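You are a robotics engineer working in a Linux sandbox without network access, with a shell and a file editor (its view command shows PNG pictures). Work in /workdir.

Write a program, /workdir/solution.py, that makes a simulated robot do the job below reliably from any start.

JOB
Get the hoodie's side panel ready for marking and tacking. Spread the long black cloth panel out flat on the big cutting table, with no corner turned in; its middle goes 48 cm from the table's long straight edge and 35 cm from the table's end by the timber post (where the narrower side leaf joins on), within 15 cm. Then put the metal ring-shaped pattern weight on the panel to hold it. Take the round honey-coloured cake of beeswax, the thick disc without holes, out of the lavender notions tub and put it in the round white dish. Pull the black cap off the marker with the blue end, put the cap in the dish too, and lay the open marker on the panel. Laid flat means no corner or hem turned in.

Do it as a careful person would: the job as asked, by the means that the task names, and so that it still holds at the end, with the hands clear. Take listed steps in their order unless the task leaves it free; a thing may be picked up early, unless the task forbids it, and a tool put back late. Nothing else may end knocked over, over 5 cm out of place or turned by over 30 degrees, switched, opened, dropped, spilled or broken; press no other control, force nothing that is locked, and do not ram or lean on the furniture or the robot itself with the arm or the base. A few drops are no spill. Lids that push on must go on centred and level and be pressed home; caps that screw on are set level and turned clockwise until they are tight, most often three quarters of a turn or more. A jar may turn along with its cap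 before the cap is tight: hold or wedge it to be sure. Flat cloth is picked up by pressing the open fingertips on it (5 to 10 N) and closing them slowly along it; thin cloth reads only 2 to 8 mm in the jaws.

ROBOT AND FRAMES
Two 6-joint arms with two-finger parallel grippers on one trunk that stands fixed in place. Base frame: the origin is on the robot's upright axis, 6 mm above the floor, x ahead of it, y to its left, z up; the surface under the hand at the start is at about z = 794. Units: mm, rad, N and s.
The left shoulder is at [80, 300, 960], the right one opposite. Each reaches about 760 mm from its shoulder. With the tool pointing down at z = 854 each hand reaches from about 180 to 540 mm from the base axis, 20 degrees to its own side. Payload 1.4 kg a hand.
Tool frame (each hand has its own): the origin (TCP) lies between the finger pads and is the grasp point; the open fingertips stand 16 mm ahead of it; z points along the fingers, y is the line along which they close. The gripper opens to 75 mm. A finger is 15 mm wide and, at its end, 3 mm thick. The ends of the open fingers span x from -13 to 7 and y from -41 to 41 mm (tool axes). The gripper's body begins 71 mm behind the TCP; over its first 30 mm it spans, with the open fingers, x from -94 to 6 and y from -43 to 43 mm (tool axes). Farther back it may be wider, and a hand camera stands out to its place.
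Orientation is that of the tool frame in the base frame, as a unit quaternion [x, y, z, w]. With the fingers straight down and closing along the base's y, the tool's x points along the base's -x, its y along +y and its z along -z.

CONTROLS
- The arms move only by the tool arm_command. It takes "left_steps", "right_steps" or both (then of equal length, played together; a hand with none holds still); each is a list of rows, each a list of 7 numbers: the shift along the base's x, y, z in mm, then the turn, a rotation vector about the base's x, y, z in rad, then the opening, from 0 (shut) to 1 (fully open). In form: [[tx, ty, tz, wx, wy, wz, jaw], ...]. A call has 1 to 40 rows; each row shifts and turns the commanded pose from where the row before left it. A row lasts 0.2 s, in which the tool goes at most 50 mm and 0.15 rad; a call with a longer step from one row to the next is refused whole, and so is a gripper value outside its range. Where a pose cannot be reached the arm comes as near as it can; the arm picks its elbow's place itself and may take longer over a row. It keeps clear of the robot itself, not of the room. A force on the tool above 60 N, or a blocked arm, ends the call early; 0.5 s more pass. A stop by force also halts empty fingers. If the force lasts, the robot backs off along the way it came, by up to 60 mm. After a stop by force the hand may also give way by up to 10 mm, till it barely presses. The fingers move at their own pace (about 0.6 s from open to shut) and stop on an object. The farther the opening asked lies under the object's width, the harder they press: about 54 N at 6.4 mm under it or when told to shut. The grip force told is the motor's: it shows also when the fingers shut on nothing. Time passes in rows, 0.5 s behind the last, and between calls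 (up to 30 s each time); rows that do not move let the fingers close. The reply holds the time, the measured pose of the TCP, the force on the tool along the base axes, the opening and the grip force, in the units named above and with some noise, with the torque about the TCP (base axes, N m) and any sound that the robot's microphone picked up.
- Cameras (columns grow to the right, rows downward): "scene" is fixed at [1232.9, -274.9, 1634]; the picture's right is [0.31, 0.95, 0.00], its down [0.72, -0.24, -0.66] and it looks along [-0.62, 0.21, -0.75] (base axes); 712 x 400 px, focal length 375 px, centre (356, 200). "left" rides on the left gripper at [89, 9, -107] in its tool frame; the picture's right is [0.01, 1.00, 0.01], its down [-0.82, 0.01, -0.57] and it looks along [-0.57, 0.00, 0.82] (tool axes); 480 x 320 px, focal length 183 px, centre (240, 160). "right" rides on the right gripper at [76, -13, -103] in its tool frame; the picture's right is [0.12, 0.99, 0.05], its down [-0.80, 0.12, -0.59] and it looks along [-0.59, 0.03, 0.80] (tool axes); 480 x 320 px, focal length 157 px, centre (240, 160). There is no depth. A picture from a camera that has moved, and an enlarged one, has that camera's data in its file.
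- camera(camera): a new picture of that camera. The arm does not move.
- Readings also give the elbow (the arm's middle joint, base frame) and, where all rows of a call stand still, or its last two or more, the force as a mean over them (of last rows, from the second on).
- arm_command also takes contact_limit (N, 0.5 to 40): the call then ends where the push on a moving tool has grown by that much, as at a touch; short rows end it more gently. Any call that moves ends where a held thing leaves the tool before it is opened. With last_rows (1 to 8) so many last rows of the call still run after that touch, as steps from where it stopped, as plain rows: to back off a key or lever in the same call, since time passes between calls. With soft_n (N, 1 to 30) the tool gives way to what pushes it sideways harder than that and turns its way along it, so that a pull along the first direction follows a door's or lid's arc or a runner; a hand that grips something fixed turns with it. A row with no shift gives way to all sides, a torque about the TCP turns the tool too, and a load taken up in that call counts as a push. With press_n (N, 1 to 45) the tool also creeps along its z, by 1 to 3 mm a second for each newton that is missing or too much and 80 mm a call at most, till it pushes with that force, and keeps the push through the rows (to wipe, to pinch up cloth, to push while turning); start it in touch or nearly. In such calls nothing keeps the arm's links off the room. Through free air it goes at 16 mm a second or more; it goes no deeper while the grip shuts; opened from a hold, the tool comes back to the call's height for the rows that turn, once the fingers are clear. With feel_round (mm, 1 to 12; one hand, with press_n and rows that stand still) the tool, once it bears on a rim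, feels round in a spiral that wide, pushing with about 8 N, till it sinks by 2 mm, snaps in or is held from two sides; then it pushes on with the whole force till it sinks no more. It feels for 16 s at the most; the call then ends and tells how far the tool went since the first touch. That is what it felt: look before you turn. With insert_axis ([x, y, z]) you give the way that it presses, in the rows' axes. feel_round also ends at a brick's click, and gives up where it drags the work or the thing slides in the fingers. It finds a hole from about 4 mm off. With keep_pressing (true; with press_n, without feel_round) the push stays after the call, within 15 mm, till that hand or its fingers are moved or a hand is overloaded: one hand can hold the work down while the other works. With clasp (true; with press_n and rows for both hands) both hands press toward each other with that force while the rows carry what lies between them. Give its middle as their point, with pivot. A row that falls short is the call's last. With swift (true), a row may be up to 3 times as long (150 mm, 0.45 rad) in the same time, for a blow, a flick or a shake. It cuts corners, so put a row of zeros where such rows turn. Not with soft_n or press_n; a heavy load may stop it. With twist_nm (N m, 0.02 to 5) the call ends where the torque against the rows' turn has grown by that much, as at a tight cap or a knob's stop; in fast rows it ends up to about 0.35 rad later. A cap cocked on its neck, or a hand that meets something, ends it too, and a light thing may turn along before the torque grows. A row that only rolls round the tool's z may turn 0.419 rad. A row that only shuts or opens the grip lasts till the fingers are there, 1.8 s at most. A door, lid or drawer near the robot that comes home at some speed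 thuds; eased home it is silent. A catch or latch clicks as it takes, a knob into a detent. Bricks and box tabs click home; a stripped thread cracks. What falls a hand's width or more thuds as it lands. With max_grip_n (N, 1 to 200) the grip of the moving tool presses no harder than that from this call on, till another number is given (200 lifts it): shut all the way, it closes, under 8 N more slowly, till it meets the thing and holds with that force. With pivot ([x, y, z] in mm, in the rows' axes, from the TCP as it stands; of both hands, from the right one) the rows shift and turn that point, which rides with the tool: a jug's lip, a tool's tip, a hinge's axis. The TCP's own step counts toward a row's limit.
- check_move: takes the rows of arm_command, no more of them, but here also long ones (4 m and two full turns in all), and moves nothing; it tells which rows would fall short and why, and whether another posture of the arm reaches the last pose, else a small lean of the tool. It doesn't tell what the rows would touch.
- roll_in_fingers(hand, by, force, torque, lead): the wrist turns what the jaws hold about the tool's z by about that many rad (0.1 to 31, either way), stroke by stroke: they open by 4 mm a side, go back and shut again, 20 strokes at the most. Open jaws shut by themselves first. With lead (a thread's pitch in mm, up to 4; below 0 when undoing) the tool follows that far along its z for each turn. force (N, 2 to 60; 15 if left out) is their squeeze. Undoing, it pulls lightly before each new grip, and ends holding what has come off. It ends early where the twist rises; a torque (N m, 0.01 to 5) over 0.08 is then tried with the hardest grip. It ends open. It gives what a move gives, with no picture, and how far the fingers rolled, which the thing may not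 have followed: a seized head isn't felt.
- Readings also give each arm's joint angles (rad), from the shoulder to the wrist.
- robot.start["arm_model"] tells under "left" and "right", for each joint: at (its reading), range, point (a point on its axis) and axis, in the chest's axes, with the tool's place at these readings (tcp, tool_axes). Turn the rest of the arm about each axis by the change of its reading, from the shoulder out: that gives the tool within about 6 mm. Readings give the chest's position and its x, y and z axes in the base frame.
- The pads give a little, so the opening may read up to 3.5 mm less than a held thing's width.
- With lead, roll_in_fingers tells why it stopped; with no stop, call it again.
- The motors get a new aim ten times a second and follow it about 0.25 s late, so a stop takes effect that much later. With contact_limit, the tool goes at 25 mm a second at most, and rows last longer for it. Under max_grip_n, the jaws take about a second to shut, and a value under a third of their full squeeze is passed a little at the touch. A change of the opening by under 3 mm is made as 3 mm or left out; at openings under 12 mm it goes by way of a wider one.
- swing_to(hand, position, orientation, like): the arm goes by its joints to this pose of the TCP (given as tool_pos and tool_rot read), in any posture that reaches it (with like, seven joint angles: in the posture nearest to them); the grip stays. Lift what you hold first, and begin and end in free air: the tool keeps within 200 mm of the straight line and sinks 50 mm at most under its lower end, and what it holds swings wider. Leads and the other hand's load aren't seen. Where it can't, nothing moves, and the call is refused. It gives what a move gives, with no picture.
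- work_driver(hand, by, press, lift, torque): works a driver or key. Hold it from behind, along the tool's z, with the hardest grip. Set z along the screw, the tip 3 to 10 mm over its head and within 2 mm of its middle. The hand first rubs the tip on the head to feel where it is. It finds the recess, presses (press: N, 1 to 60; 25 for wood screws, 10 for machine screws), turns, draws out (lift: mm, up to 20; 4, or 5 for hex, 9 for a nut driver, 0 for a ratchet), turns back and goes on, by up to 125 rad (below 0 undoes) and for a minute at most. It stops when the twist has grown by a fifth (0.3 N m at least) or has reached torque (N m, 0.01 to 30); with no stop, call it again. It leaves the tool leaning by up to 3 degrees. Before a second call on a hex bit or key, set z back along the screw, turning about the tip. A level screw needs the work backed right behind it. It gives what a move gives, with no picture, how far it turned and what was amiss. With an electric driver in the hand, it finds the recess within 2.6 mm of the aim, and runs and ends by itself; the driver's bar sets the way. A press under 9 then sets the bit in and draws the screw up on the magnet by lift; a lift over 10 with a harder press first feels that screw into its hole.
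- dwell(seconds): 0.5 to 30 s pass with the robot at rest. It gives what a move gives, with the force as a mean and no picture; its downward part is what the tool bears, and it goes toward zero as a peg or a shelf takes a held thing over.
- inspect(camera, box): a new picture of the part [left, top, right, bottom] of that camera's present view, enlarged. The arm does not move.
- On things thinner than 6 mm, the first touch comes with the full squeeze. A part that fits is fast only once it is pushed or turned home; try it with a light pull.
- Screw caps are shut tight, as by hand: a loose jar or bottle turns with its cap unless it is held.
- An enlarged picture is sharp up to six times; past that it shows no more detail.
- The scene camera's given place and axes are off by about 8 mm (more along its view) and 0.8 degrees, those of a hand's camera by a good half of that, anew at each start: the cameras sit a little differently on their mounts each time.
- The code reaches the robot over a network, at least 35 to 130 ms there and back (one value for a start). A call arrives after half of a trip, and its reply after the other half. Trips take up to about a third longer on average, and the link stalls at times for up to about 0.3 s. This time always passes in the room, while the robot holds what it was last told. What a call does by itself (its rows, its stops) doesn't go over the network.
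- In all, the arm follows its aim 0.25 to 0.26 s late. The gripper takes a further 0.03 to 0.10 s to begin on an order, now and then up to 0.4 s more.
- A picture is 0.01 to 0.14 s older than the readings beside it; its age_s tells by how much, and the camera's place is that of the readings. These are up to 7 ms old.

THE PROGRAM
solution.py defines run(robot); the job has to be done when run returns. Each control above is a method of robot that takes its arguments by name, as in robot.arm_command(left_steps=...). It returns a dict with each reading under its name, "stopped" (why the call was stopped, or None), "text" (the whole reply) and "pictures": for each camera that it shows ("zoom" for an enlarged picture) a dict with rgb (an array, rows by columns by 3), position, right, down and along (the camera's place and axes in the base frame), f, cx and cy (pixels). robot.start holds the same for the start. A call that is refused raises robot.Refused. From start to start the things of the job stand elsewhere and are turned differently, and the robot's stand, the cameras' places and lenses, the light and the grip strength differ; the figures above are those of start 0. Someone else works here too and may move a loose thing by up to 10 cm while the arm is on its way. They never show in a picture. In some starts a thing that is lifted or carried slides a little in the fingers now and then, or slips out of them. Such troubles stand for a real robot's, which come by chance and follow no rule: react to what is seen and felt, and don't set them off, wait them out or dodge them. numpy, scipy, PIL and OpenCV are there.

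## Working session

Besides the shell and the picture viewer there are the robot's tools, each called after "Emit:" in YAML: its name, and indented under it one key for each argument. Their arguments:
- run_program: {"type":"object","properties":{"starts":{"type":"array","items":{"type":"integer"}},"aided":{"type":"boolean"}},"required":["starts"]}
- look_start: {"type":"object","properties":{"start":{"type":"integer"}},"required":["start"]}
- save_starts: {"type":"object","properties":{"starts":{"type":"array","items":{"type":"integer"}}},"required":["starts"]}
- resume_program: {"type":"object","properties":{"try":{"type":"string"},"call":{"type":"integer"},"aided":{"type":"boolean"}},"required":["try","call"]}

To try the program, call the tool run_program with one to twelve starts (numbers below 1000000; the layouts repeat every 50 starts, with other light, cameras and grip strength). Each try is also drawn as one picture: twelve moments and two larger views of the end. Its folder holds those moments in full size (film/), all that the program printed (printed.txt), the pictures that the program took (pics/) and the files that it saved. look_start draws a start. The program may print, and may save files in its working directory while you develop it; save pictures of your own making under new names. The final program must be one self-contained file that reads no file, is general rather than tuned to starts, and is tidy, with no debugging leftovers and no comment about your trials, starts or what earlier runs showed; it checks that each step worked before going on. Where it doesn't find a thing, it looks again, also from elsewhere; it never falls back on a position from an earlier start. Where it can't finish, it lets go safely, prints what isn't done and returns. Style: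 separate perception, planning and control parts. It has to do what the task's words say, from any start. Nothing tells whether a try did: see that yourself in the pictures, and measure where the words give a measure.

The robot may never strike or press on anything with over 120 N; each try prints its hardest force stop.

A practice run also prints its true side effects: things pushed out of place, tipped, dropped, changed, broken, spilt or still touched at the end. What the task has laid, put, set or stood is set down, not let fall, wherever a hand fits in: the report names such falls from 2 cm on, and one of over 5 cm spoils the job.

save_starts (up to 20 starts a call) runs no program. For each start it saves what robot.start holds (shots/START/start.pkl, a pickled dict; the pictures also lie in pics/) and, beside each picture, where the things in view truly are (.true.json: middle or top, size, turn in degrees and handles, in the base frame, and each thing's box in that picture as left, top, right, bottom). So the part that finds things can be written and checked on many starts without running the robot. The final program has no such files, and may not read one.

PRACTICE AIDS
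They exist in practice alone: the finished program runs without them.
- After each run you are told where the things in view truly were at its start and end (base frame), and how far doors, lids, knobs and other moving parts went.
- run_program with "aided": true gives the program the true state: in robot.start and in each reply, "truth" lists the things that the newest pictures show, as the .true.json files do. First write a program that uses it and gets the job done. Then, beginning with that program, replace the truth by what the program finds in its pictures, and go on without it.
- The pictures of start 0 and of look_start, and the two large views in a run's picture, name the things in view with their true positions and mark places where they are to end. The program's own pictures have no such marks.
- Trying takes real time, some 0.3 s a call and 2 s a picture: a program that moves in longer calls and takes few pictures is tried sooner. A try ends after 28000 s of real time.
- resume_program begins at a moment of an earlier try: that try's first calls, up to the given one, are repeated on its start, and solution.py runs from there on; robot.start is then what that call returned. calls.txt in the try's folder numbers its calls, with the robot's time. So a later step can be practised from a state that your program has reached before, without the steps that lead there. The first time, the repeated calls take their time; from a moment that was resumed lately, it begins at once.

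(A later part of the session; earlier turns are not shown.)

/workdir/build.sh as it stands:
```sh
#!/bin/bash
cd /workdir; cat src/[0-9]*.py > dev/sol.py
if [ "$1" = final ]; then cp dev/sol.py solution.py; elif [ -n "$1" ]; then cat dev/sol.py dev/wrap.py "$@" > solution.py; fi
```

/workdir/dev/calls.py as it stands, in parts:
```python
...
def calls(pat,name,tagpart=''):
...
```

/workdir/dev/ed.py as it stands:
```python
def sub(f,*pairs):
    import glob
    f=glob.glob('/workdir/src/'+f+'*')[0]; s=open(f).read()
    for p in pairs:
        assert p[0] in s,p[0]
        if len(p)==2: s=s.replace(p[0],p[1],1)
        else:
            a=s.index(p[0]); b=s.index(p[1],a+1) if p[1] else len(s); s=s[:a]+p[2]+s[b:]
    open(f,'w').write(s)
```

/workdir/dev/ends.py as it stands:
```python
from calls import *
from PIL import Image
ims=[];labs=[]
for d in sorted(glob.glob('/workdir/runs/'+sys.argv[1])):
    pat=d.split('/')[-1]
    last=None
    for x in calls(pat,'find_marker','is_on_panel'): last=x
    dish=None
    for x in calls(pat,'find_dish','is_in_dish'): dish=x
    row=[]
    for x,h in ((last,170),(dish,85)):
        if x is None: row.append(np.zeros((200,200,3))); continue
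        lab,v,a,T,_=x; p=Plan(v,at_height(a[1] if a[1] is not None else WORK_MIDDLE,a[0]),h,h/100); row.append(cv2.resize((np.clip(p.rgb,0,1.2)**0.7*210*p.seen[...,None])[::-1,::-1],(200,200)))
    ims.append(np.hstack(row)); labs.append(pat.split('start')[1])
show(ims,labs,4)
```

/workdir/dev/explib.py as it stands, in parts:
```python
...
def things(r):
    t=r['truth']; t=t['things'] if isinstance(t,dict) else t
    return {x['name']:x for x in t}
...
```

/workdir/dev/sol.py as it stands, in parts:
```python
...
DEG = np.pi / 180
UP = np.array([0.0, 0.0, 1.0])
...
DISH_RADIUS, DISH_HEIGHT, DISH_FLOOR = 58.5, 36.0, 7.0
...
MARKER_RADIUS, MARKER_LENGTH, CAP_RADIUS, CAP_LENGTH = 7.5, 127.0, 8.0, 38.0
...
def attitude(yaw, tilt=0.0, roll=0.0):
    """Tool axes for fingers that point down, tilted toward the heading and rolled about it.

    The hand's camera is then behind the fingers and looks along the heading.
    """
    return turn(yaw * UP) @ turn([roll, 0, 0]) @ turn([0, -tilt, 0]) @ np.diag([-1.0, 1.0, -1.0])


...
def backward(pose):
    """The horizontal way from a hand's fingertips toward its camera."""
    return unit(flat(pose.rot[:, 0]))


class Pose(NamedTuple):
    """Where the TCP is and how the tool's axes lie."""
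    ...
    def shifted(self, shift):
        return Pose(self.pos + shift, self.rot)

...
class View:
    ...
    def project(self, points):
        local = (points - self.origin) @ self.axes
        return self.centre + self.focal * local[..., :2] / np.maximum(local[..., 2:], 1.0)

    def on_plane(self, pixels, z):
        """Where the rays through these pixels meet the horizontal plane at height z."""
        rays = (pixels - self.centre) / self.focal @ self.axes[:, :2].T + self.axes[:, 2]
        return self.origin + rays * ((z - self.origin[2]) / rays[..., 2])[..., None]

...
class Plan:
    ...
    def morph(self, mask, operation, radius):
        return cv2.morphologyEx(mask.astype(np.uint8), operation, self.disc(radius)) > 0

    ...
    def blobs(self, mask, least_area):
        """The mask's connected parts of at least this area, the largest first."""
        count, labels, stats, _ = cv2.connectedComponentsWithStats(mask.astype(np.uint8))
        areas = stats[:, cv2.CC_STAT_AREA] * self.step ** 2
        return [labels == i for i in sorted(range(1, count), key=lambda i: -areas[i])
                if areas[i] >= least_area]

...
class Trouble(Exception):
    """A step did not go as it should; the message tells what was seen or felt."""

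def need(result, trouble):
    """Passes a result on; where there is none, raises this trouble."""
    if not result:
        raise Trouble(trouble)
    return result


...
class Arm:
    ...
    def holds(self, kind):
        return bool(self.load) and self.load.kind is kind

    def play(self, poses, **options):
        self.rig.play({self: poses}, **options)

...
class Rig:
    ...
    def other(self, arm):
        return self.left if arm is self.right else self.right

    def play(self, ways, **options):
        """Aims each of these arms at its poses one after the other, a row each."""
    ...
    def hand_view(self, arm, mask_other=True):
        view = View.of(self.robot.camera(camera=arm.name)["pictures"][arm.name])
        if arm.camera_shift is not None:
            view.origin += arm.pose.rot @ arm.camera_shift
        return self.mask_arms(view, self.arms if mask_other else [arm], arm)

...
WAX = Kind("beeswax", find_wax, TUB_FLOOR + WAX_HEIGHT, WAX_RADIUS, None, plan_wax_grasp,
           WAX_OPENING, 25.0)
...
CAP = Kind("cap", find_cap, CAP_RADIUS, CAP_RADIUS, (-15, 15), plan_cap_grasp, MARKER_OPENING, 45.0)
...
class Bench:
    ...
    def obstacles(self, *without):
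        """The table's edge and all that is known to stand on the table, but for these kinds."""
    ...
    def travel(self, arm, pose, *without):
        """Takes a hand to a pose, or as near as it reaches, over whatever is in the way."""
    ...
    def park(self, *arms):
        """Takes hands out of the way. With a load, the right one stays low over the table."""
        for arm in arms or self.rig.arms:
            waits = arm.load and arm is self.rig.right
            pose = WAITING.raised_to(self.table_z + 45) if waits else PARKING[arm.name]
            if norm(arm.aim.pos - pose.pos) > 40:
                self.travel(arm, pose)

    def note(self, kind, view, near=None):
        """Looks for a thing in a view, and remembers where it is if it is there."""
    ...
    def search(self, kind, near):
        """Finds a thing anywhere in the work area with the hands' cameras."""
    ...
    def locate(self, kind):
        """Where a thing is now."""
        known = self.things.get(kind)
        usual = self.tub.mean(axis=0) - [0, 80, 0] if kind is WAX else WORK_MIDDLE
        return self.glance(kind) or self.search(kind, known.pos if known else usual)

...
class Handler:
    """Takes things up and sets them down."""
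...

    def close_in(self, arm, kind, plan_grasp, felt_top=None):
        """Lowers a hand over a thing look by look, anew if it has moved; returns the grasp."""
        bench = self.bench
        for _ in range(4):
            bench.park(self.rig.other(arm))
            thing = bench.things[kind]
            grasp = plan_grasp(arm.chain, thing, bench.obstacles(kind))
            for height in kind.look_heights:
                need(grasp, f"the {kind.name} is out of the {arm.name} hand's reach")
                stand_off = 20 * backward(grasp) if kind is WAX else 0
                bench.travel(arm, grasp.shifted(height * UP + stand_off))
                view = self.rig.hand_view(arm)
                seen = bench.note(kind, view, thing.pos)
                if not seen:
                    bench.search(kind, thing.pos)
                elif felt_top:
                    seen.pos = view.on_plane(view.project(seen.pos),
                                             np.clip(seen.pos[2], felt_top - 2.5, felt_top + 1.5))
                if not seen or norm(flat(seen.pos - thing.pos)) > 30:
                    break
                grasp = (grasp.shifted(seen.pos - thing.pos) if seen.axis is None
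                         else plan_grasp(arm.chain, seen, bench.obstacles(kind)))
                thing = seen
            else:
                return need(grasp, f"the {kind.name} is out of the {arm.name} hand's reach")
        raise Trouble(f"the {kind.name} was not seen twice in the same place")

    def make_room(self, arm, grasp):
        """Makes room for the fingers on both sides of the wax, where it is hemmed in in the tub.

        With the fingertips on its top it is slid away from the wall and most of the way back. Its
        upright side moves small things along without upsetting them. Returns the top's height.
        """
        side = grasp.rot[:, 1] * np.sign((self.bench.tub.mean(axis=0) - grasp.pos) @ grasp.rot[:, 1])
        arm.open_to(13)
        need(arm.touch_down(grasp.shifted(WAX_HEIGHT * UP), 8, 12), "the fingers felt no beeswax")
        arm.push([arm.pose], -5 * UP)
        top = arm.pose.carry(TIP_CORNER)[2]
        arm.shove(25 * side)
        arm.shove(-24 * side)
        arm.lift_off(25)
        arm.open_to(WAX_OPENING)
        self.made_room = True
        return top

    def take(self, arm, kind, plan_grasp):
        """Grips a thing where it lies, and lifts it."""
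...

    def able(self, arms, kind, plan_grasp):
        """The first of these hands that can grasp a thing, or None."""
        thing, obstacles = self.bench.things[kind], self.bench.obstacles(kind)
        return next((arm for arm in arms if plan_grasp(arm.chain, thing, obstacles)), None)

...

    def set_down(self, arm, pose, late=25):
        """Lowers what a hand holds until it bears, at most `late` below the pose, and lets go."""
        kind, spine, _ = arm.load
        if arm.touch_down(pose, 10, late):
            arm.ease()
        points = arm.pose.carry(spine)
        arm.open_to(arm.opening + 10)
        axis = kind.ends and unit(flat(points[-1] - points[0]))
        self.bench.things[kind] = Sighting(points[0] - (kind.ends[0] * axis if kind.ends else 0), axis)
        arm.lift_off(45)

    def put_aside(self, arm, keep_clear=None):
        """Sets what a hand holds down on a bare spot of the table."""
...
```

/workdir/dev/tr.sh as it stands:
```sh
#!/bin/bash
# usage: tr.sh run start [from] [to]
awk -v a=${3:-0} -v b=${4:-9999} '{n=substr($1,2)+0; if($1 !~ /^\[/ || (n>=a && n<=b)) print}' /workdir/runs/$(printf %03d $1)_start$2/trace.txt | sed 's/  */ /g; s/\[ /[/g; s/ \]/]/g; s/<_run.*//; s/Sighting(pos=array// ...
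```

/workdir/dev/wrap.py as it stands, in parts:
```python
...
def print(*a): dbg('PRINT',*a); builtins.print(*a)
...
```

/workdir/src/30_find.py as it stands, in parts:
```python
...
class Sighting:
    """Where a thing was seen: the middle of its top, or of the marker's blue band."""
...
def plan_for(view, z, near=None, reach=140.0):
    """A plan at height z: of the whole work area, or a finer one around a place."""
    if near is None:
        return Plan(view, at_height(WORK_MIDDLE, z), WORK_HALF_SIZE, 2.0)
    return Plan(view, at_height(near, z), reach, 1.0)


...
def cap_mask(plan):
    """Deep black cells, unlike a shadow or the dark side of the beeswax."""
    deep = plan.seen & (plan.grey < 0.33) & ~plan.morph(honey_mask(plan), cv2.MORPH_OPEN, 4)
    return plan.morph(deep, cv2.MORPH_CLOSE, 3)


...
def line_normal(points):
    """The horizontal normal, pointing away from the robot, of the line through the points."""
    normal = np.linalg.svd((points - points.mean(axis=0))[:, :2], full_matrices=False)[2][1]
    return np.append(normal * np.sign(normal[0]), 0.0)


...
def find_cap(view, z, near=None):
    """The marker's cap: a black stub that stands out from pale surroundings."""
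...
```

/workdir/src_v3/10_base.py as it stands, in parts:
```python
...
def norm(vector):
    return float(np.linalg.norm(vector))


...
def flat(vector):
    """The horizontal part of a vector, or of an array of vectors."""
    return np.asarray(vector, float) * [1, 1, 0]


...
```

View /workdir/view/a.png

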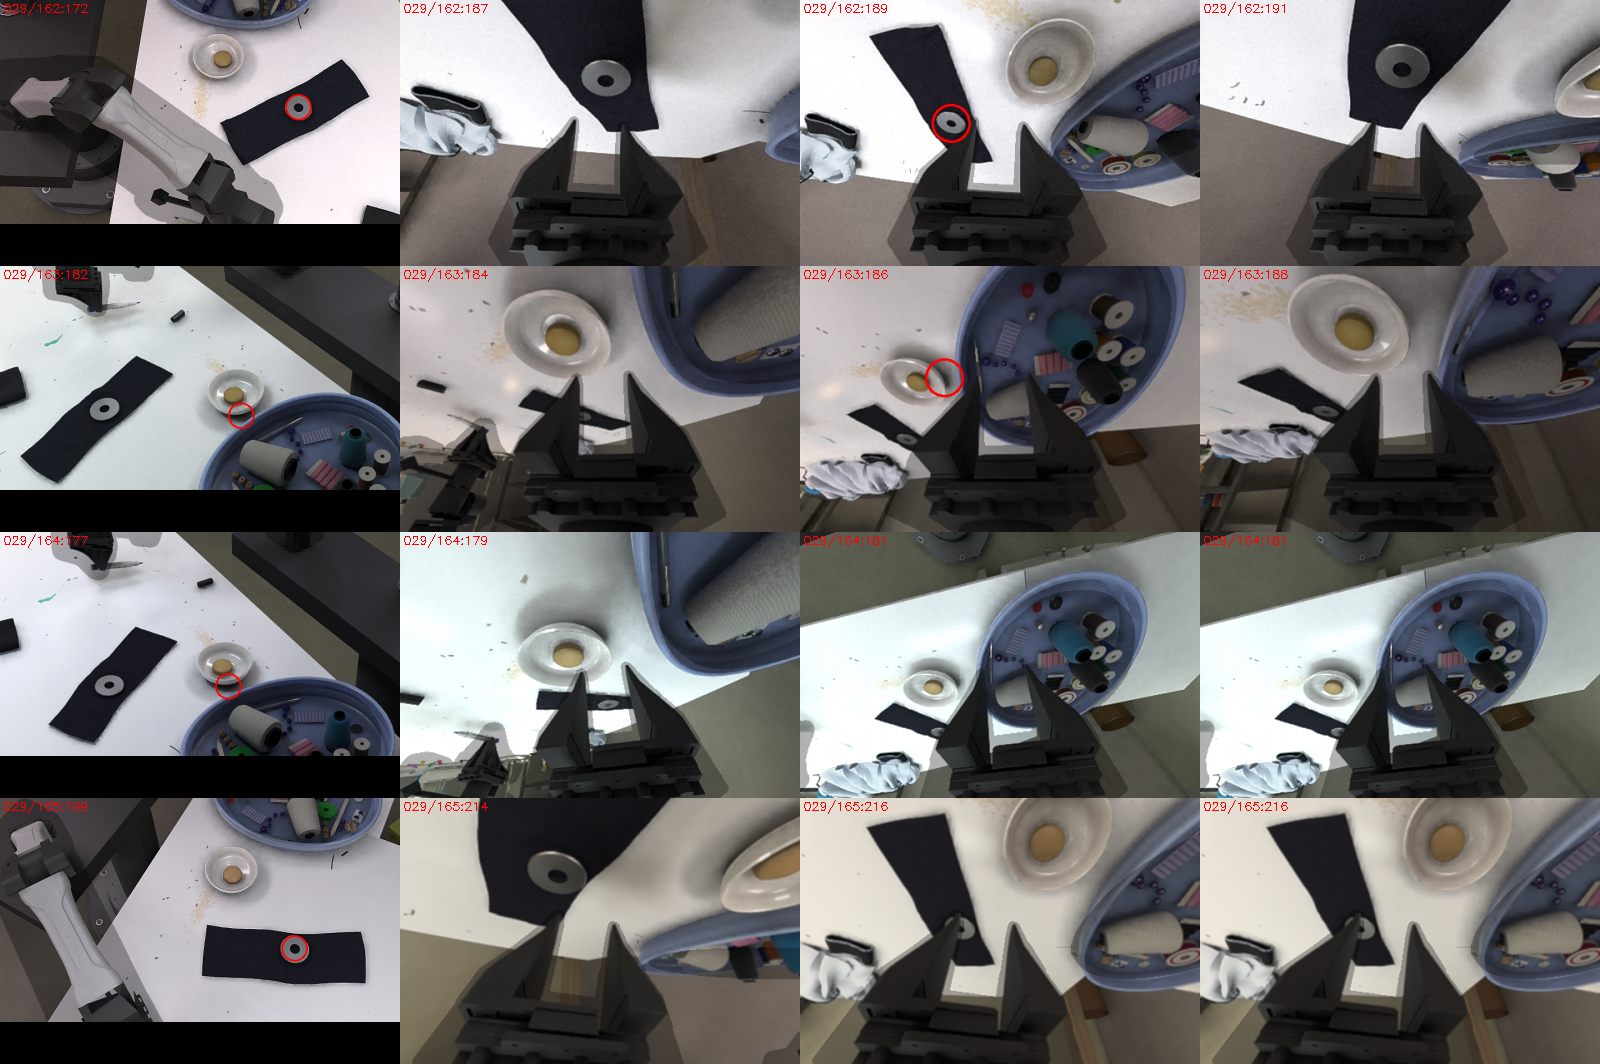

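```bash
cd /workdir/dev; grep -n "^CAP_R\|CAP_LENGTH" ../src/10_base.py; cat > t_x.py <<'EOF'
from calls import *
np.set_printoptions(precision=2)
R=[]
for lab,v,a,T,(tag,r) in calls(f'029*','find_cap'):
    plan=plan_for(v,*a); c=np.array(T['marker cap']['centre'])
    for blob in plan.blobs(plan.morph(cap_mask(plan), cv2.MORPH_OPEN, 4), 230):
        if blob.sum()*plan.step**2>2000: continue
        around = plan.morph(blob, cv2.MORPH_DILATE, 8) & ~plan.morph(blob, cv2.MORPH_DILATE, 4)
        p=plan.points[blob]; w,l=sorted(cv2.minAreaRect(p[:,:2].astype(np.float32))[1])
        if np.mean(plan.grey[around] > 0.42)<0.5: continue
        R.append((int(norm(flat(p.mean(0)-c))<45),lab,int(v.origin[2]),round(l),round(w),np.array([np.median(plan.grey[blob]),*np.percentile(plan.grey[around],[20,50])]),p.mean(0)[:2].round()))
R.sort(key=lambda r:(-r[0],r[5][0]/r[5][1]))
for r in R[:34]: print(*r)
print(len(R))
EOF
python3 t_x.py
```

```text
35:MARKER_RADIUS, MARKER_LENGTH, CAP_RADIUS, CAP_LENGTH = 7.5, 127.0, 8.0, 38.0
38:GRIP_TO_CAP = BAND_TO_CAP + CAP_LENGTH / 2 - BAND_TO_GRIP
1 029/164:177 2199 42 25 [0.16 0.62 0.79] [ 289. -359.]
1 029/163:182 1749 39 21 [0.23 0.68 0.85] [ 340. -394.]
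0 029/163:182 1749 18 16 [0.08 0.55 0.59] [ 623. -264.]
0 029/164:209 2199 20 20 [0.08 0.55 0.56] [ 650. -212.]
0 029/164:204 2199 20 20 [0.08 0.55 0.56] [ 650. -212.]
0 029/164:208 2199 20 20 [0.08 0.55 0.56] [ 650. -212.]
0 029/164:199 2199 20 20 [0.09 0.55 0.56] [ 650. -212.]
0 029/164:198 2199 20 20 [0.09 0.55 0.56] [ 650. -212.]
0 029/164:194 2199 20 20 [0.09 0.55 0.56] [ 650. -212.]
0 029/164:177 2199 18 18 [0.08 0.53 0.55] [ 649. -212.]
0 029/164:203 2199 20 20 [0.09 0.55 0.56] [ 650. -212.]
0 029/164:193 2199 20 19 [0.09 0.57 0.58] [ 650. -212.]
0 029/162:197 1042 20 20 [0.08 0.5  0.52] [ 647. -237.]
0 029/162:265 1043 20 20 [0.08 0.51 0.53] [ 647. -237.]
0 029/162:253 937 22 20 [0.08 0.48 0.49] [ 656. -242.]
0 029/162:219 1041 20 20 [0.08 0.49 0.52] [ 647. -237.]
0 029/162:279 1042 20 20 [0.09 0.53 0.55] [ 647. -237.]
0 029/162:215 1041 21 20 [0.09 0.49 0.52] [ 647. -237.]
0 029/162:261 1042 21 19 [0.09 0.53 0.54] [ 647. -237.]
0 029/162:291 1042 20 19 [0.09 0.5  0.53] [ 647. -237.]
0 029/162:241 1042 20 20 [0.09 0.5  0.52] [ 647. -237.]
0 029/162:269 1042 20 20 [0.09 0.5  0.53] [ 647. -237.]
0 029/162:223 1042 20 20 [0.09 0.5  0.52] [ 647. -237.]
0 029/162:211 1043 20 20 [0.09 0.52 0.53] [ 647. -237.]
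0 029/162:233 1042 20 19 [0.1  0.54 0.56] [ 647. -237.]
0 029/162:189 1041 20 19 [0.09 0.51 0.53] [ 647. -237.]
0 029/165:199 1795 20 20 [0.11 0.57 0.6 ] [ 640. -210.]
0 029/162:287 1042 21 20 [0.09 0.5  0.52] [ 647. -237.]
0 029/162:245 1042 20 20 [0.1  0.52 0.54] [ 647. -237.]
0 029/162:193 1042 20 19 [0.1  0.53 0.56] [ 647. -237.]
0 029/162:201 1042 21 20 [0.1  0.5  0.52] [ 647. -237.]
0 029/162:283 1043 21 20 [0.1  0.5  0.52] [ 648. -237.]
0 029/165:252 1795 20 20 [0.11 0.56 0.59] [ 640. -210.]
0 029/165:229 1795 21 20 [0.11 0.58 0.6 ] [ 640. -210.]
69
```

```bash
cd /workdir; python3 - <<'EOF'
import sys; sys.path.insert(0,'dev')
from ed import sub
sub('30',("def find_cap(view","def cap_scores",'''def find_cap(view, z, near=None):
    """The marker's cap: a black stub that stands out from pale surroundings."""
    plan = plan_for(view, z, near)
    best_contrast, best = 2.0, None
    for blob in plan.blobs(plan.morph(cap_mask(plan), cv2.MORPH_OPEN, 4), 330):
        points = plan.points[blob]
        width, length = sorted(cv2.minAreaRect(points[:, :2].astype(np.float32))[1])
        around = plan.morph(blob, cv2.MORPH_DILATE, 8) & ~plan.morph(blob, cv2.MORPH_DILATE, 4)
        if 0.75 < length / CAP_LENGTH < 1.8 and 1.6 < width / CAP_RADIUS < 5:
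            contrast = np.percentile(plan.grey[around], 20) / np.median(plan.grey[blob])
            if contrast > best_contrast:
                best_contrast = contrast
                best = Sighting(points.mean(axis=0), np.cross(UP, line_normal(points)))
    return best


'''))
sub('60',("< DISH_RADIUS - CAP_RADIUS","< 0.75 * DISH_RADIUS"))
EOF
cat > dev/x_slip.py <<'EOF'
_pd=Handler.put_in_dish; _n=[]
def _put(self,arm,plan_spot,late):
    if arm.holds(CAP) and not _n:
        _n.append(1); p=Pose(np.array([400.,-260,self.bench.table_z+50]),attitude(-50*DEG,35*DEG)); self.bench.travel(arm,p)
        self.rig.readings=self.rig.robot.arm_command(left_steps=[[0,0,0,0,0,0,0.4]]); arm.play([arm.aim]*4)
    _pd(self,arm,plan_spot,late)
Handler.put_in_dish=_put
EOF
./build.sh dev/x_slip.py; cd dev; python3 - <<'EOF'
from calls import *
for lab,v,a,T,(tag,r) in calls(f'029*','find_cap'):
    s=find_cap(v,*a)
    if s: print(lab,s.pos,T['marker cap']['centre'])
EOF
grep -h "in dish" ../runs/02[5-8]*/trace.txt | sed 's/.*in dish \w* .//; s/]//' | awk '{d=sqrt($1*$1+$2*$2); if(d>27) print d}'
```

```text
029/163:182 [ 339.6 -394.   801.2] [340.0, -398.0, 801.0]
029/163:206 [425.2 -51.6 801.2] [340.0, -398.0, 801.0]
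029/163:228 [426.  -51.6 801.2] [340.0, -398.0, 801.0]
029/164:177 [ 288.6 -359.1  804.8] [293.0, -367.0, 807.0]
029/164:185 [ 574.6 -196.2  804.8] [293.0, -367.0, 807.0]
029/164:193 [471.  -66.9 804.8] [293.0, -367.0, 807.0]
166.407
166.266
171.05
171.05
27.821
27.7354
377.16
```

Emit:
run_program:
  starts: [166,167,168,169]
  aided: true

```text
start 166: the program ran to its end; ended at 412 s after 307 calls; force stops 0; side effects: none; picture: runs/030_start166/film.png
truly, at the start (base frame, mm): black side panel middle [522.0, -473.0, 808.0], its own corners [[353.0, -412.0, 808.0], [351.0, -524.0, 808.0], [688.0, -527.0, 808.0], [691.0, -415.0, 808.0]], 100% lying open; left end of the cutting table top [765.0, -228.0, 806.0], turned -89.0 degrees; pattern weight middle [351.0, -144.0, 810.0], turned 85.0 degrees; cake of beeswax middle [517.0, -1.0, 818.0], turned 93.0 degrees; sorting dish top [463.0, -141.0, 813.0], turned -86.0 degrees; fabric marker middle [360.0, -357.0, 814.0], turned -84.0 degrees; spool of thread middle [428.0, 207.0, 835.0], turned -80.0 degrees; spool of thread middle [482.0, 234.0, 835.0], turned -80.0 degrees; marker cap middle [306.0, -362.0, 814.0], turned -84.0 degrees; spool of thread middle [422.0, 167.0, 835.0], turned -80.0 degrees; thread cone middle [482.0, 186.0, 855.0], turned -80.0 degrees; spool of thread middle [375.0, 150.0, 835.0], turned -80.0 degrees; reel of ribbon middle [542.0, 224.0, 817.0], turned -80.0 degrees; sorting dish middle [463.0, -141.0, 824.0], turned -86.0 degrees; thread cone middle [406.0, 102.0, 855.0], turned -80.0 degrees; card of bias binding middle [471.0, 110.0, 816.0], turned -72.0 degrees
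truly, at the end (base frame, mm): black side panel middle [673.0, -236.0, 808.0], its own corners [[511.0, -312.0, 808.0], [590.0, -392.0, 808.0], [829.0, -157.0, 808.0], [751.0, -76.0, 808.0]], 100% lying open; left end of the cutting table top [765.0, -228.0, 806.0], turned -89.0 degrees; pattern weight middle [684.0, -229.0, 813.0], turned 64.0 degrees; cake of beeswax middle [472.0, -147.0, 821.0], turned 58.0 degrees; sorting dish top [462.0, -140.0, 813.0], turned -84.0 degrees; fabric marker middle [609.0, -303.0, 816.0], turned -17.0 degrees; spool of thread middle [428.0, 207.0, 835.0], turned -80.0 degrees; spool of thread middle [482.0, 234.0, 835.0], turned -80.0 degrees; spool of thread middle [375.0, 150.0, 835.0], turned -80.0 degrees; spool of thread middle [422.0, 166.0, 835.0], turned -80.0 degrees; thread cone middle [483.0, 186.0, 855.0], turned -80.0 degrees; reel of ribbon middle [542.0, 224.0, 817.0], turned -80.0 degrees; thread cone middle [406.0, 102.0, 855.0], turned -80.0 degrees
truly, parts that move: top left chest drawer slides from 0 (shut) to 323 (open) mm: 0 at the start, 0 to 0 on the way, 0 at the end
weighting the panel: the ring weight slipped out of the fingers
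putting the cap in the dish: the cap slipped out of the fingers

start 167: the program ran to its end; ended at 325 s after 233 calls; force stops 0; side effects: none; picture: runs/030_start167/film.png
truly, at the start (base frame, mm): black side panel middle [494.0, -554.0, 809.0], its own corners [[327.0, -489.0, 809.0], [322.0, -601.0, 809.0], [659.0, -612.0, 809.0], [664.0, -500.0, 809.0]], 100% lying open; left end of the cutting table top [742.0, -315.0, 807.0], turned -90.0 degrees; pattern weight middle [472.0, -423.0, 811.0], turned -17.0 degrees; cake of beeswax middle [502.0, -71.0, 819.0], turned 122.0 degrees; sorting dish top [443.0, -232.0, 814.0], turned -109.0 degrees; fabric marker middle [333.0, -430.0, 815.0], turned -110.0 degrees; sorting dish middle [443.0, -232.0, 825.0], turned -109.0 degrees; spool of thread middle [471.0, 164.0, 836.0], turned -81.0 degrees; spool of thread middle [416.0, 138.0, 836.0], turned -81.0 degrees; thread cone middle [470.0, 116.0, 856.0], turned -81.0 degrees; spool of thread middle [409.0, 97.0, 836.0], turned -81.0 degrees; reel of ribbon middle [530.0, 153.0, 818.0], turned -81.0 degrees; spool of thread middle [362.0, 82.0, 836.0], turned -81.0 degrees; chalk pencil middle [482.0, -103.0, 817.0], turned 101.0 degrees; big purple bead middle [460.0, -88.0, 820.0], turned -81.0 degrees; purple bead middle [469.0, -70.0, 816.0], turned -81.0 degrees
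truly, at the end (base frame, mm): black side panel middle [676.0, -327.0, 809.0], its own corners [[534.0, -435.0, 809.0], [627.0, -498.0, 809.0], [811.0, -216.0, 809.0], [717.0, -155.0, 809.0]], 100% lying open; left end of the cutting table top [742.0, -315.0, 807.0], turned -90.0 degrees; pattern weight middle [709.0, -290.0, 814.0], turned 9.0 degrees; cake of beeswax middle [472.0, -246.0, 822.0], turned 107.0 degrees; sorting dish top [466.0, -241.0, 814.0], turned -108.0 degrees; fabric marker middle [665.0, -356.0, 817.0], turned -4.0 degrees; spool of thread middle [422.0, 141.0, 836.0], turned -81.0 degrees; spool of thread middle [477.0, 167.0, 836.0], turned -81.0 degrees; spool of thread middle [369.0, 85.0, 836.0], turned -81.0 degrees; spool of thread middle [416.0, 100.0, 836.0], turned -81.0 degrees; thread cone middle [476.0, 119.0, 856.0], turned -81.0 degrees
putting the cap in the dish: the cap slipped out of the fingers

start 168: the program ran to its end; ended at 390 s after 264 calls; force stops 0; side effects: none; picture: runs/030_start168/film.png
truly, at the start (base frame, mm): black side panel middle [505.0, -454.0, 809.0], its own corners [[343.0, -377.0, 808.0], [330.0, -488.0, 808.0], [665.0, -524.0, 808.0], [678.0, -412.0, 808.0]], 100% lying open; left end of the cutting table top [770.0, -234.0, 807.0], turned -95.0 degrees; pattern weight middle [518.0, -249.0, 811.0], turned 87.0 degrees; cake of beeswax middle [507.0, 50.0, 819.0], turned -87.0 degrees; sorting dish top [491.0, -108.0, 814.0], turned -79.0 degrees; fabric marker middle [371.0, -319.0, 815.0], turned -103.0 degrees; spool of thread middle [431.0, 243.0, 836.0], turned -102.0 degrees; marker cap middle [318.0, -305.0, 815.0], turned -103.0 degrees; spool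 of thread middle [481.0, 241.0, 836.0], turned -102.0 degrees; spool of thread middle [502.0, 276.0, 836.0], turned -102.0 degrees; thread cone middle [442.0, 186.0, 856.0], turned -102.0 degrees; spare button middle [382.0, 177.0, 813.0], turned -102.0 degrees; thread cone middle [544.0, 236.0, 856.0], turned -102.0 degrees; thimble middle [410.0, 144.0, 821.0], turned -102.0 degrees; spool of thread middle [562.0, 281.0, 836.0], turned -102.0 degrees; spare button middle [380.0, 143.0, 812.0], turned -72.0 degrees
truly, at the end (base frame, mm): black side panel middle [672.0, -241.0, 809.0], its own corners [[525.0, -343.0, 809.0], [615.0, -410.0, 808.0], [811.0, -136.0, 808.0], [721.0, -70.0, 808.0]], 100% lying open; left end of the cutting table top [770.0, -234.0, 807.0], turned -95.0 degrees; pattern weight middle [683.0, -212.0, 814.0], turned 87.0 degrees; cake of beeswax middle [502.0, -108.0, 822.0], turned -78.0 degrees; sorting dish top [494.0, -107.0, 814.0], turned -78.0 degrees; fabric marker middle [624.0, -292.0, 817.0], turned -17.0 degrees; spool of thread middle [434.0, 246.0, 836.0], turned -102.0 degrees; spool of thread middle [504.0, 280.0, 836.0], turned -101.0 degrees; spool of thread middle [483.0, 244.0, 836.0], turned -101.0 degrees; spare button middle [385.0, 180.0, 813.0], turned -101.0 degrees; thread cone middle [445.0, 189.0, 856.0], turned -101.0 degrees; spare button middle [383.0, 146.0, 812.0], turned -71.0 degrees; spool of thread middle [564.0, 285.0, 836.0], turned -101.0 degrees; thread cone middle [547.0, 240.0, 856.0], turned -101.0 degrees; thimble middle [414.0, 148.0, 821.0], turned -101.0 degrees; card of bias binding middle [509.0, 174.0, 816.0], turned -93.0 degrees
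putting the cap in the dish: the cap slipped out of the fingers
putting the cap in the dish: the cap is out of the left hand's reach
putting the cap in the dish: the cap is out of the left hand's reach
putting the cap in the dish: the cap is out of the left hand's reach
putting the cap in the dish: the cap is out of the left hand's reach
Not done: putting the cap in the dish

start 169: the program ran to its end; ended at 302 s after 221 calls; force stops 0; side effects: none; picture: runs/030_start169/film.png
truly, at the start (base frame, mm): black side panel middle [407.0, -540.0, 794.0], its own corners [[248.0, -459.0, 794.0], [231.0, -569.0, 794.0], [565.0, -615.0, 794.0], [582.0, -504.0, 794.0]], 100% lying open; left end of the cutting table top [678.0, -328.0, 793.0], turned -96.0 degrees; pattern weight middle [254.0, -257.0, 796.0], turned 121.0 degrees; cake of beeswax middle [438.0, -50.0, 804.0], turned -131.0 degrees; sorting dish top [389.0, -205.0, 799.0], turned -102.0 degrees; fabric marker middle [258.0, -394.0, 800.0], turned -110.0 degrees; marker cap middle [207.0, -375.0, 800.0], turned -110.0 degrees; sorting dish middle [389.0, -205.0, 811.0], turned -102.0 degrees; spool of thread middle [407.0, 174.0, 821.0], turned -95.0 degrees; spool of thread middle [341.0, 133.0, 821.0], turned -95.0 degrees; spool of thread middle [390.0, 136.0, 821.0], turned -95.0 degrees; spool of thread middle [466.0, 185.0, 821.0], turned -95.0 degrees; thread cone middle [454.0, 139.0, 841.0], turned -95.0 degrees; thread cone middle [358.0, 78.0, 841.0], turned -95.0 degrees; spare button middle [299.0, 62.0, 798.0], turned -95.0 degrees; reel of ribbon middle [521.0, 160.0, 803.0], turned -95.0 degrees
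truly, at the end (base frame, mm): black side panel middle [621.0, -288.0, 794.0], its own corners [[447.0, -275.0, 794.0], [476.0, -383.0, 794.0], [794.0, -298.0, 794.0], [767.0, -189.0, 794.0]], 100% lying open; left end of the cutting table top [678.0, -328.0, 793.0], turned -96.0 degrees; pattern weight middle [584.0, -274.0, 799.0], turned 106.0 degrees; cake of beeswax middle [415.0, -192.0, 807.0], turned -140.0 degrees; sorting dish top [403.0, -197.0, 799.0], turned -104.0 degrees; fabric marker middle [538.0, -311.0, 803.0], turned -105.0 degrees; spool of thread middle [413.0, 179.0, 821.0], turned -95.0 degrees; spool of thread middle [347.0, 137.0, 821.0], turned -95.0 degrees; spool of thread middle [472.0, 191.0, 821.0], turned -95.0 degrees; spool of thread middle [397.0, 141.0, 821.0], turned -95.0 degrees; thread cone middle [460.0, 145.0, 841.0], turned -95.0 degrees; thread cone middle [365.0, 82.0, 841.0], turned -95.0 degrees
truly, parts that move: top left chest drawer slides from 0 (shut) to 323 (open) mm: 0 at the start, 0 to 0 on the way, 0 at the end
```

```bash
cd /workdir/dev; python3 sum.py 30 | sed 's/| rim[^|]*//'; for s in 167 168 169; do echo == $s; W=150 ./tr.sh 30 $s | grep -A26 "_put" | grep -v "sink<" | head -24; done | cut -c1-140 | sed 's/lag \[[^]]*\] \[[^]]*\]//'; python3 ends.py '030*'
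```

```text
166 miss 92/ 128 128 94 92 | calNone 1 | held .89 | pull 18 | dish [8, 129, 23, 10, 23] | None  | heard pop | 217:cap69@travel/move_cap
167 miss 67/ 54 54 54 52 | calNone 3 | held .81 | pull 18 | dish [12, 117, 27, 9, 27] | None  | heard pop | 126:beeswax21@line/touch_down 172:dish8@travel/move_cap 172:cap58@travel/move_cap 173:cap51@_put/attempt 199:dish7@line/touch_down 199:cap24@line/touch_down 200:dish11@line/touch_down 204:dish7@open_to/put_in_dish
168 miss 98/ 116 116 92 93 | calNone 0 | held .85 | pull 29 | dish [10, 168, 168, 168, 168, 11] | None wax cap cap cap cap | heard pop | 196:cap33@travel/move_cap 197:cap20@_put/attempt
169 miss 70/ 65 65 65 63 | calNone 1 | held .97 | pull 28 | dish [2, 30, 13, 30] | None  | heard pop | 133:dish8@line/touch_down 181:cap41@travel/move_cap
== 167
[124] t=172 r n=9 [445.2 -219.2 887.1]  o 42.9 travel<put_in_dish<_put<move_wax<attempt
[125] rim 0.2928542384661316 [-5.6 -16.8 8.3] [3.4 0.7]
[126] t=174 r n=4 [443.8 -239. 849.3]  o 42.9 line<move<touch_down<set_down<put_in_dish<_put<mov
[127] t=176 r n=3 [442. -239.8 835.6]  o 42.9 line<move<touch_down<set_down<put_in_dish<_put<mov
[131] t=179 r n=1 [449. -237.7 830.2]  o 42.9 line<ease<set_down<put_in_dish<_put<move_wax<attem
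[132] t=180 r n=1 [448.3 -237.5 830.]  o 52.8 open_to<set_down<put_in_dish<_put<move_wax<attempt
[133] t=181 r n=4 [444.2 -237.6 831.4]  o 52.8 lift_off<set_down<put_in_dish<_put<move_wax<attemp
[134] t=183 r n=4 [448.1 -237.5 876.2]  o 52.8 line<move<lift_off<set_down<put_in_dish<_put<move_
[135] t=187 r n=20 [169.1 -599.4 995.9]  o 52.8 travel<park<is_laid<is_in_dish<attempt
[136] find_dish ([449.8, -219.2, 841.8]), axis=None, up=None)
[137] in dish beeswax [10.7 -4.8 -18.]
[138] find_marker ([387.1, -437.7, 817.8]), axis=array([-0.9, 0.4, 0.]), up=None)
[139] t=191 r n=13 [367.6 -429.2 908.8]  o 45.9 travel<close_in<take<fetch<pull_cap<attempt
[140] find_marker ([383. , -447.4, 817.8]), axis=array([-0.9, 0.4, 0.]), up=None)
[141] t=192 r n=1 [364.6 -438.3 872.4]  o 45.9 line<move<travel<close_in<take<fetch<pull_cap
[142] find_marker ([382.6, -449.3, 817.8]), axis=array([-0.9, 0.3, 0.]), up=None)
[143] t=193 r n=2 [362.1 -443.7 849.3]  o 45.9 line<move<touch_down<take<fetch<pull_cap<attempt
[144] t=194 r n=2 [363. -442.5 840.]  o 45.9 line<move<touch_down<take<fetch<pull_cap<attempt
[150] t=199 r n=1 [363. -441.5 823.5]  o 45.5 line<ease<take<fetch<pull_cap<attempt
[151] t=201 r n=4 [362.3 -443.3 823.4]  o 14.2 grip<take<fetch<pull_cap<attempt
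[152] t=202 r n=3 [358.7 -441.5 827.3]  o 14.2 lift_off<take<fetch<pull_cap<attempt
[153] t=203 r n=2 [360.9 -442.5 847.]  o 13.9 line<move<lift_off<take<fetch<pull_cap<attempt
[154] t=207 r n=18 [460.9 -232.2 919.]  o 13.9 travel<pull_cap<attempt
[155] t=208 r n=1 [461.1 -230.4 916.3]  o 13.9 line<move<settle<pull_cap<attempt
== 168
[143] t=204 r n=12 [491.3 -94.4 894.2]  o 42.8 travel<put_in_dish<_put<move_wax<attempt
[144] rim 0.30804326127432147 [0.3 -18.5 -3.5] [0.2 -2.2]
[145] t=207 r n=4 [493.9 -109.8 863.7]  o 42.8 line<move<touch_down<set_down<put_in_dish<_put<mov
[146] t=208 r n=4 [492.5 -111.7 845.6]  o 42.8 line<move<touch_down<set_down<put_in_dish<_put<mov
[151] t=212 r n=1 [496.7 -110.1 833.5]  o 42.8 line<ease<set_down<put_in_dish<_put<move_wax<attem
[152] t=213 r n=1 [497.5 -109.1 834.]  o 52.7 open_to<set_down<put_in_dish<_put<move_wax<attempt
[153] t=215 r n=4 [496.2 -110.2 835.1]  o 52.7 lift_off<set_down<put_in_dish<_put<move_wax<attemp
[154] t=216 r n=4 [496.7 -109.3 877.4]  o 52.7 line<move<lift_off<set_down<put_in_dish<_put<move_
[155] t=221 r n=21 [171.7 -600.6 995.1]  o 52.7 travel<park<is_laid<is_in_dish<attempt
[156] find_dish ([496.1, -86.3, 844.4]), axis=None, up=None)
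[157] in dish beeswax [10.4 0.2 -18.]
[158] find_marker ([423.7, -315.8, 820.4]), axis=array([-1. , 0.2, 0.]), up=None)
[159] t=225 r n=17 [405.1 -310.1 909.9]  o 45.9 travel<close_in<take<fetch<pull_cap<attempt
[160] find_marker ([423.7, -330.1, 820.4]), axis=array([-1. , 0.2, 0.]), up=None)
[161] t=226 r n=1 [403.6 -324.1 873.8]  o 45.9 line<move<travel<close_in<take<fetch<pull_cap
[162] find_marker ([422.6, -332.1, 820.4]), axis=array([-1. , 0.2, 0.]), up=None)
[163] t=227 r n=2 [402.3 -329.8 855.3]  o 45.9 line<move<touch_down<take<fetch<pull_cap<attempt
[164] t=228 r n=3 [401.6 -329.2 841.4]  o 45.9 line<move<touch_down<take<fetch<pull_cap<attempt
[171] t=234 r n=1 [400.5 -327.9 822.9]  o 45.9 line<ease<take<fetch<pull_cap<attempt
[172] t=235 r n=4 [401.8 -328.6 823.]  o 13.9 grip<take<fetch<pull_cap<attempt
[173] t=237 r n=4 [399. -329.2 826.]  o 13.9 lift_off<take<fetch<pull_cap<attempt
[174] t=238 r n=2 [402.7 -329.1 848.]  o 13.9 line<move<lift_off<take<fetch<pull_cap<attempt
[175] t=242 r n=16 [462.3 -229.4 918.6]  o 13.9 travel<pull_cap<attempt
[176] t=242 r n=1 [461. -230.3 917.8]  o 13.9 line<move<settle<pull_cap<attempt
== 169
[125] t=170 r n=9 [391.2 -187.8 882.2]  o 42.6 travel<put_in_dish<_put<move_wax<attempt
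[126] rim 0.3641881268139753 [-7. -25.8 -8.] [-2.7 1.2]
[127] t=172 r n=2 [385.5 -216.5 874.2]  o 42.6 line<move<travel<put_in_dish<_put<move_wax<attempt
[128] rim 0.25920122957848934 [1. 1.7 0.8] [-6.1 -0.9]
[129] t=174 r n=4 [384.4 -215.1 840.3]  o 42.6 line<move<touch_down<set_down<put_in_dish<_put<mov
[130] t=176 r n=4 [384.6 -211.9 819.6]  o 42.6 line<move<touch_down<set_down<put_in_dish<_put<mov
[135] t=180 r n=1 [393.8 -210.1 809.5]  o 42.6 line<ease<set_down<put_in_dish<_put<move_wax<attem
[136] t=180 r n=1 [392.2 -210.2 809.5]  o 52.5 open_to<set_down<put_in_dish<_put<move_wax<attempt
[137] t=182 r n=4 [388.2 -211.2 813.5]  o 52.5 lift_off<set_down<put_in_dish<_put<move_wax<attemp
[138] t=183 r n=4 [393.7 -209.7 853.9]  o 52.5 line<move<lift_off<set_down<put_in_dish<_put<move_
[139] t=188 r n=21 [168.8 -600. 1002.4]  o 52.5 travel<park<is_laid<is_in_dish<attempt
[140] find_dish ([401.7, -178.7, 827.8]), axis=None, up=None)
[141] in dish beeswax [0.5 -2.1 -18.]
[142] find_marker ([309.7, -391.2, 803.8]), axis=array([-0.9, 0.4, 0.]), up=None)
[143] t=192 r n=16 [289.6 -382.3 889.7]  o 45.5 travel<close_in<take<fetch<pull_cap<attempt
[144] find_marker ([302.6, -403.2, 803.8]), axis=array([-0.9, 0.4, 0.]), up=None)
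[145] t=193 r n=1 [286.5 -394.2 862.2]  o 45.5 line<move<travel<close_in<take<fetch<pull_cap
[146] find_marker ([303.8, -405.2, 803.8]), axis=array([-0.9, 0.4, 0.]), up=None)
[147] t=194 r n=3 [281.9 -399.3 835.1]  o 45.5 line<move<touch_down<take<fetch<pull_cap<attempt
[148] t=195 r n=2 [284.9 -398.2 824.7]  o 45.5 line<move<touch_down<take<fetch<pull_cap<attempt
[154] t=200 r n=1 [285.3 -397.5 806.6]  o 45.5 line<ease<take<fetch<pull_cap<attempt
[155] t=202 r n=4 [285.2 -396.9 806.5]  o 13.9 grip<take<fetch<pull_cap<attempt
[156] t=203 r n=3 [281.8 -395.3 811.2]  o 13.9 lift_off<take<fetch<pull_cap<attempt
[157] t=204 r n=2 [286.6 -397.5 832.4]  o 13.9 line<move<lift_off<take<fetch<pull_cap<attempt
```

View /workdir/view/a.png

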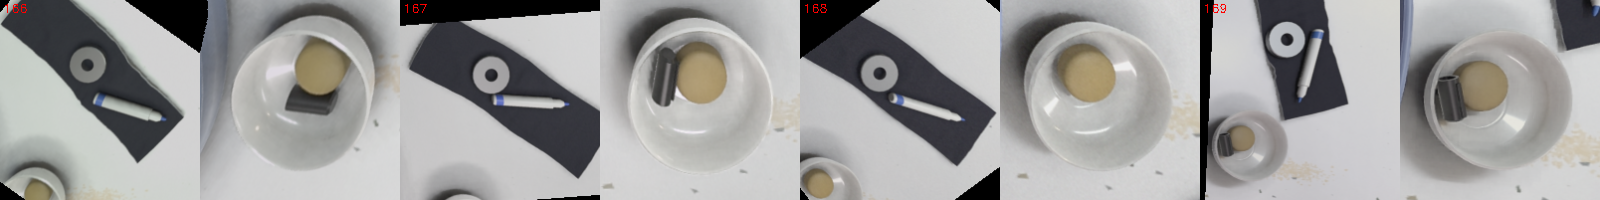

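```bash
cd /workdir; python3 - <<'EOF'
import sys; sys.path.insert(0,'dev')
from ed import sub
sub('60',("    def close_in(self","    def make_room",'''    def close_in(self, arm, kind, plan_grasp, felt_top=None):
        """Lowers a hand over a thing look by look, anew if it has moved; returns the grasp."""
        bench = self.bench

        def grasp_of(thing):
            return need(plan_grasp(arm.chain, thing, bench.obstacles(kind)),
                        f"the {kind.name} is out of the {arm.name} hand's reach", OutOfReach)

        for _ in range(4):
            bench.park(self.rig.other(arm))
            thing = bench.things[kind]
            grasp = grasp_of(thing)
            for height in kind.look_heights:
                stand_off = 20 * backward(grasp) if kind is WAX else 0
                bench.travel(arm, grasp.shifted(height * UP + stand_off))
                view = self.rig.hand_view(arm)
                seen = bench.note(kind, view, thing.pos)
                if not seen:
                    bench.search(kind, thing.pos)
                    break
                if felt_top:
                    seen.pos = view.on_plane(view.project(seen.pos),
                                             np.clip(seen.pos[2], felt_top - 2.5, felt_top + 1.5))
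                if norm(flat(seen.pos - thing.pos)) > 30:
                    break
                grasp = grasp.shifted(seen.pos - thing.pos) if seen.axis is None else grasp_of(seen)
                thing = seen
            else:
                return grasp
        raise Trouble(f"the {kind.name} was not seen twice in the same place")

'''),
("    def able(self","    def set_down",'''    def take_with_any(self, arms, kind, plan_grasp):
        """Takes a thing with the first of these hands that reaches it; returns that hand or None."""
        for arm in arms:
            self.bench.park()
            if plan_grasp(arm.chain, self.bench.locate(kind), self.bench.obstacles(kind)):
                with suppress(OutOfReach):
                    self.take(arm, kind, plan_grasp)
                    return arm
        return None

    def fetch(self, kind, arms, plan_grasp=None):
        """Gets a thing into one of these hands; if it lies awkwardly, it is moved first."""
        for arm in self.rig.arms:
            if arm.holds(kind) and arm in arms:
                return arm
            if arm.holds(kind):
                self.put_aside(arm)
        for _ in range(3):
            arm = self.take_with_any(arms, kind, plan_grasp or kind.plan_grasp)
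            if arm:
                return arm
            self.put_aside(need(self.take_with_any(self.rig.arms[::-1], kind, kind.plan_grasp),
                                f"the {kind.name} is out of reach"))
        raise Trouble(f"the {kind.name} cannot be brought to hand")

'''))
sub('50',('''def need(result, trouble):
    """Passes a result on; where there is none, raises this trouble."""
    if not result:
        raise Trouble(trouble)
''','''class OutOfReach(Trouble):
    """A hand cannot grasp a thing as it lies."""


def need(result, message, trouble=Trouble):
    """Passes a result on; where there is none, raises a trouble with this message."""
    if not result:
        raise trouble(message)
'''))
EOF
./build.sh dev/x_slip.py; cd dev; cat > t_x.py <<'EOF'
from calls import *
np.set_printoptions(precision=2)
R=[]
for lab,v,a,T,(tag,r) in itertools.chain(calls(f'029*','find_cap'),calls(f'030*','find_cap')):
    plan=plan_for(v,*a); c=np.array(T['marker cap']['centre'])
    for blob in plan.blobs(plan.morph(cap_mask(plan), cv2.MORPH_OPEN, 4), 330):
        if blob.sum()*plan.step**2>2500: continue
        around = plan.morph(blob, cv2.MORPH_DILATE, 8) & ~plan.morph(blob, cv2.MORPH_DILATE, 4)
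        close = plan.morph(blob, cv2.MORPH_DILATE, 4) & ~plan.morph(blob, cv2.MORPH_DILATE, 2)
        p=plan.points[blob]; w,l=sorted(cv2.minAreaRect(p[:,:2].astype(np.float32))[1]); true=int(norm(flat(p.mean(0)-c))<50)
        con=np.percentile(plan.grey[around], 20) / np.median(plan.grey[blob])
        if true or (0.75 < l / CAP_LENGTH < 1.8 and 1.6 < w / CAP_RADIUS < 5 and con>1.7):
          R.append((true,lab,int(v.origin[2]),round(l),round(w),np.array([con,len(p)*plan.step**2/l/w,plan.seen[around].mean(),np.median(plan.grey[blob])])))
R.sort(key=lambda r:(-r[0],-r[5][0]))
for r in R: print(*r)
EOF
python3 t_x.py; W=120 ./tr.sh 30 167 | grep shift
```

```text
1 030/166:227 1733 49 14 [4.3  0.95 1.   0.18]
1 030/168:226 1987 41 29 [4.22 0.89 1.   0.18]
1 030/168:216 1987 41 29 [4.17 0.88 1.   0.18]
1 030/168:217 1987 41 28 [4.13 0.9  1.   0.19]
1 030/168:237 1987 41 28 [4.13 0.91 1.   0.19]
1 030/168:227 1987 41 28 [4.12 0.91 1.   0.19]
1 030/166:228 1733 53 16 [4.11 0.91 1.   0.2 ]
1 030/168:207 1987 41 28 [4.1  0.89 1.   0.19]
1 030/168:236 1987 41 28 [4.1  0.91 1.   0.18]
1 030/167:180 1748 45 25 [4.08 0.86 1.   0.17]
1 030/166:245 904 61 17 [4.02 0.89 1.   0.19]
1 030/166:243 960 49 16 [3.99 0.92 1.   0.19]
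1 029/164:177 2199 42 25 [3.96 0.87 1.   0.16]
1 030/167:182 963 54 17 [3.82 0.89 1.   0.2 ]
1 030/168:206 1987 39 28 [3.82 0.86 1.   0.18]
1 030/167:179 1748 41 18 [3.47 0.92 1.   0.14]
1 030/167:184 918 63 17 [3.39 0.89 1.   0.21]
1 030/167:186 904 67 18 [3.34 0.86 1.   0.2 ]
1 029/163:182 1749 39 21 [2.99 0.91 1.   0.23]
0 030/167:180 1748 47 27 [3.8  0.92 1.   0.11]
0 029/164:193 2199 36 18 [3.56 0.63 1.   0.15]
0 029/164:185 959 42 24 [3.53 0.61 1.   0.16]
0 030/167:180 1748 34 17 [3.31 0.71 1.   0.16]
0 030/168:221 1073 62 24 [3.11 0.8  0.99 0.23]
0 030/168:211 1073 62 24 [2.99 0.78 0.99 0.23]
0 030/166:228 1733 65 18 [2.9  0.58 1.   0.19]
0 030/168:241 1073 62 23 [2.9  0.8  1.   0.22]
0 030/167:179 1748 62 19 [2.85 0.7  1.   0.2 ]
0 030/168:231 1075 60 21 [2.79 0.88 1.   0.22]
0 029/163:206 1749 63 24 [2.78 0.63 1.   0.18]
0 029/163:228 1749 60 23 [2.73 0.64 1.   0.18]
0 029/163:182 1749 63 27 [2.49 0.6  1.   0.19]
0 030/166:227 1733 66 17 [2.29 0.61 1.   0.22]
0 030/167:182 963 61 22 [1.91 0.66 0.91 0.23]
0 029/164:183 1060 57 22 [1.71 0.71 1.   0.25]
[10] find_camera_shift None
[12] find_camera_shift None
[14] find_camera_shift None
[16] find_camera_shift [7.2 -5. 9.4]
[19] find_camera_shift [-3.1 1.4 -0.7]
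```

```bash
cd /workdir; python3 - <<'EOF'
import sys; sys.path.insert(0,'dev')
from ed import sub
sub('30',("def find_cap(view","def cap_scores",'''def find_cap(view, z, near=None):
    """The marker's cap: a black oblong that stands out from pale surroundings."""
    plan = plan_for(view, z, near)
    black, inside = plan.morph(cap_mask(plan), cv2.MORPH_OPEN, 4), ndimage.binary_erosion(plan.seen)
    best_score, best = 1.6, None
    for blob in plan.blobs(black, 330):
        points = plan.points[blob]
        width, length = sorted(cv2.minAreaRect(points[:, :2].astype(np.float32))[1])
        if inside[blob].all() and 0.75 < length / CAP_LENGTH < 2 and 1.5 < width / CAP_RADIUS < 5:
            around = plan.morph(blob, cv2.MORPH_DILATE, 8) & ~plan.morph(blob, cv2.MORPH_DILATE, 4)
            contrast = np.percentile(plan.grey[around], 20) / np.median(plan.grey[blob])
            score = contrast * (len(points) * plan.step ** 2 / (width * length)) ** 2
            if score > best_score:
                best_score = score
                best = Sighting(points.mean(axis=0), np.cross(UP, line_normal(points)))
    return best


'''))
EOF
./build.sh dev/x_slip.py
```

```text
(no output)
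```

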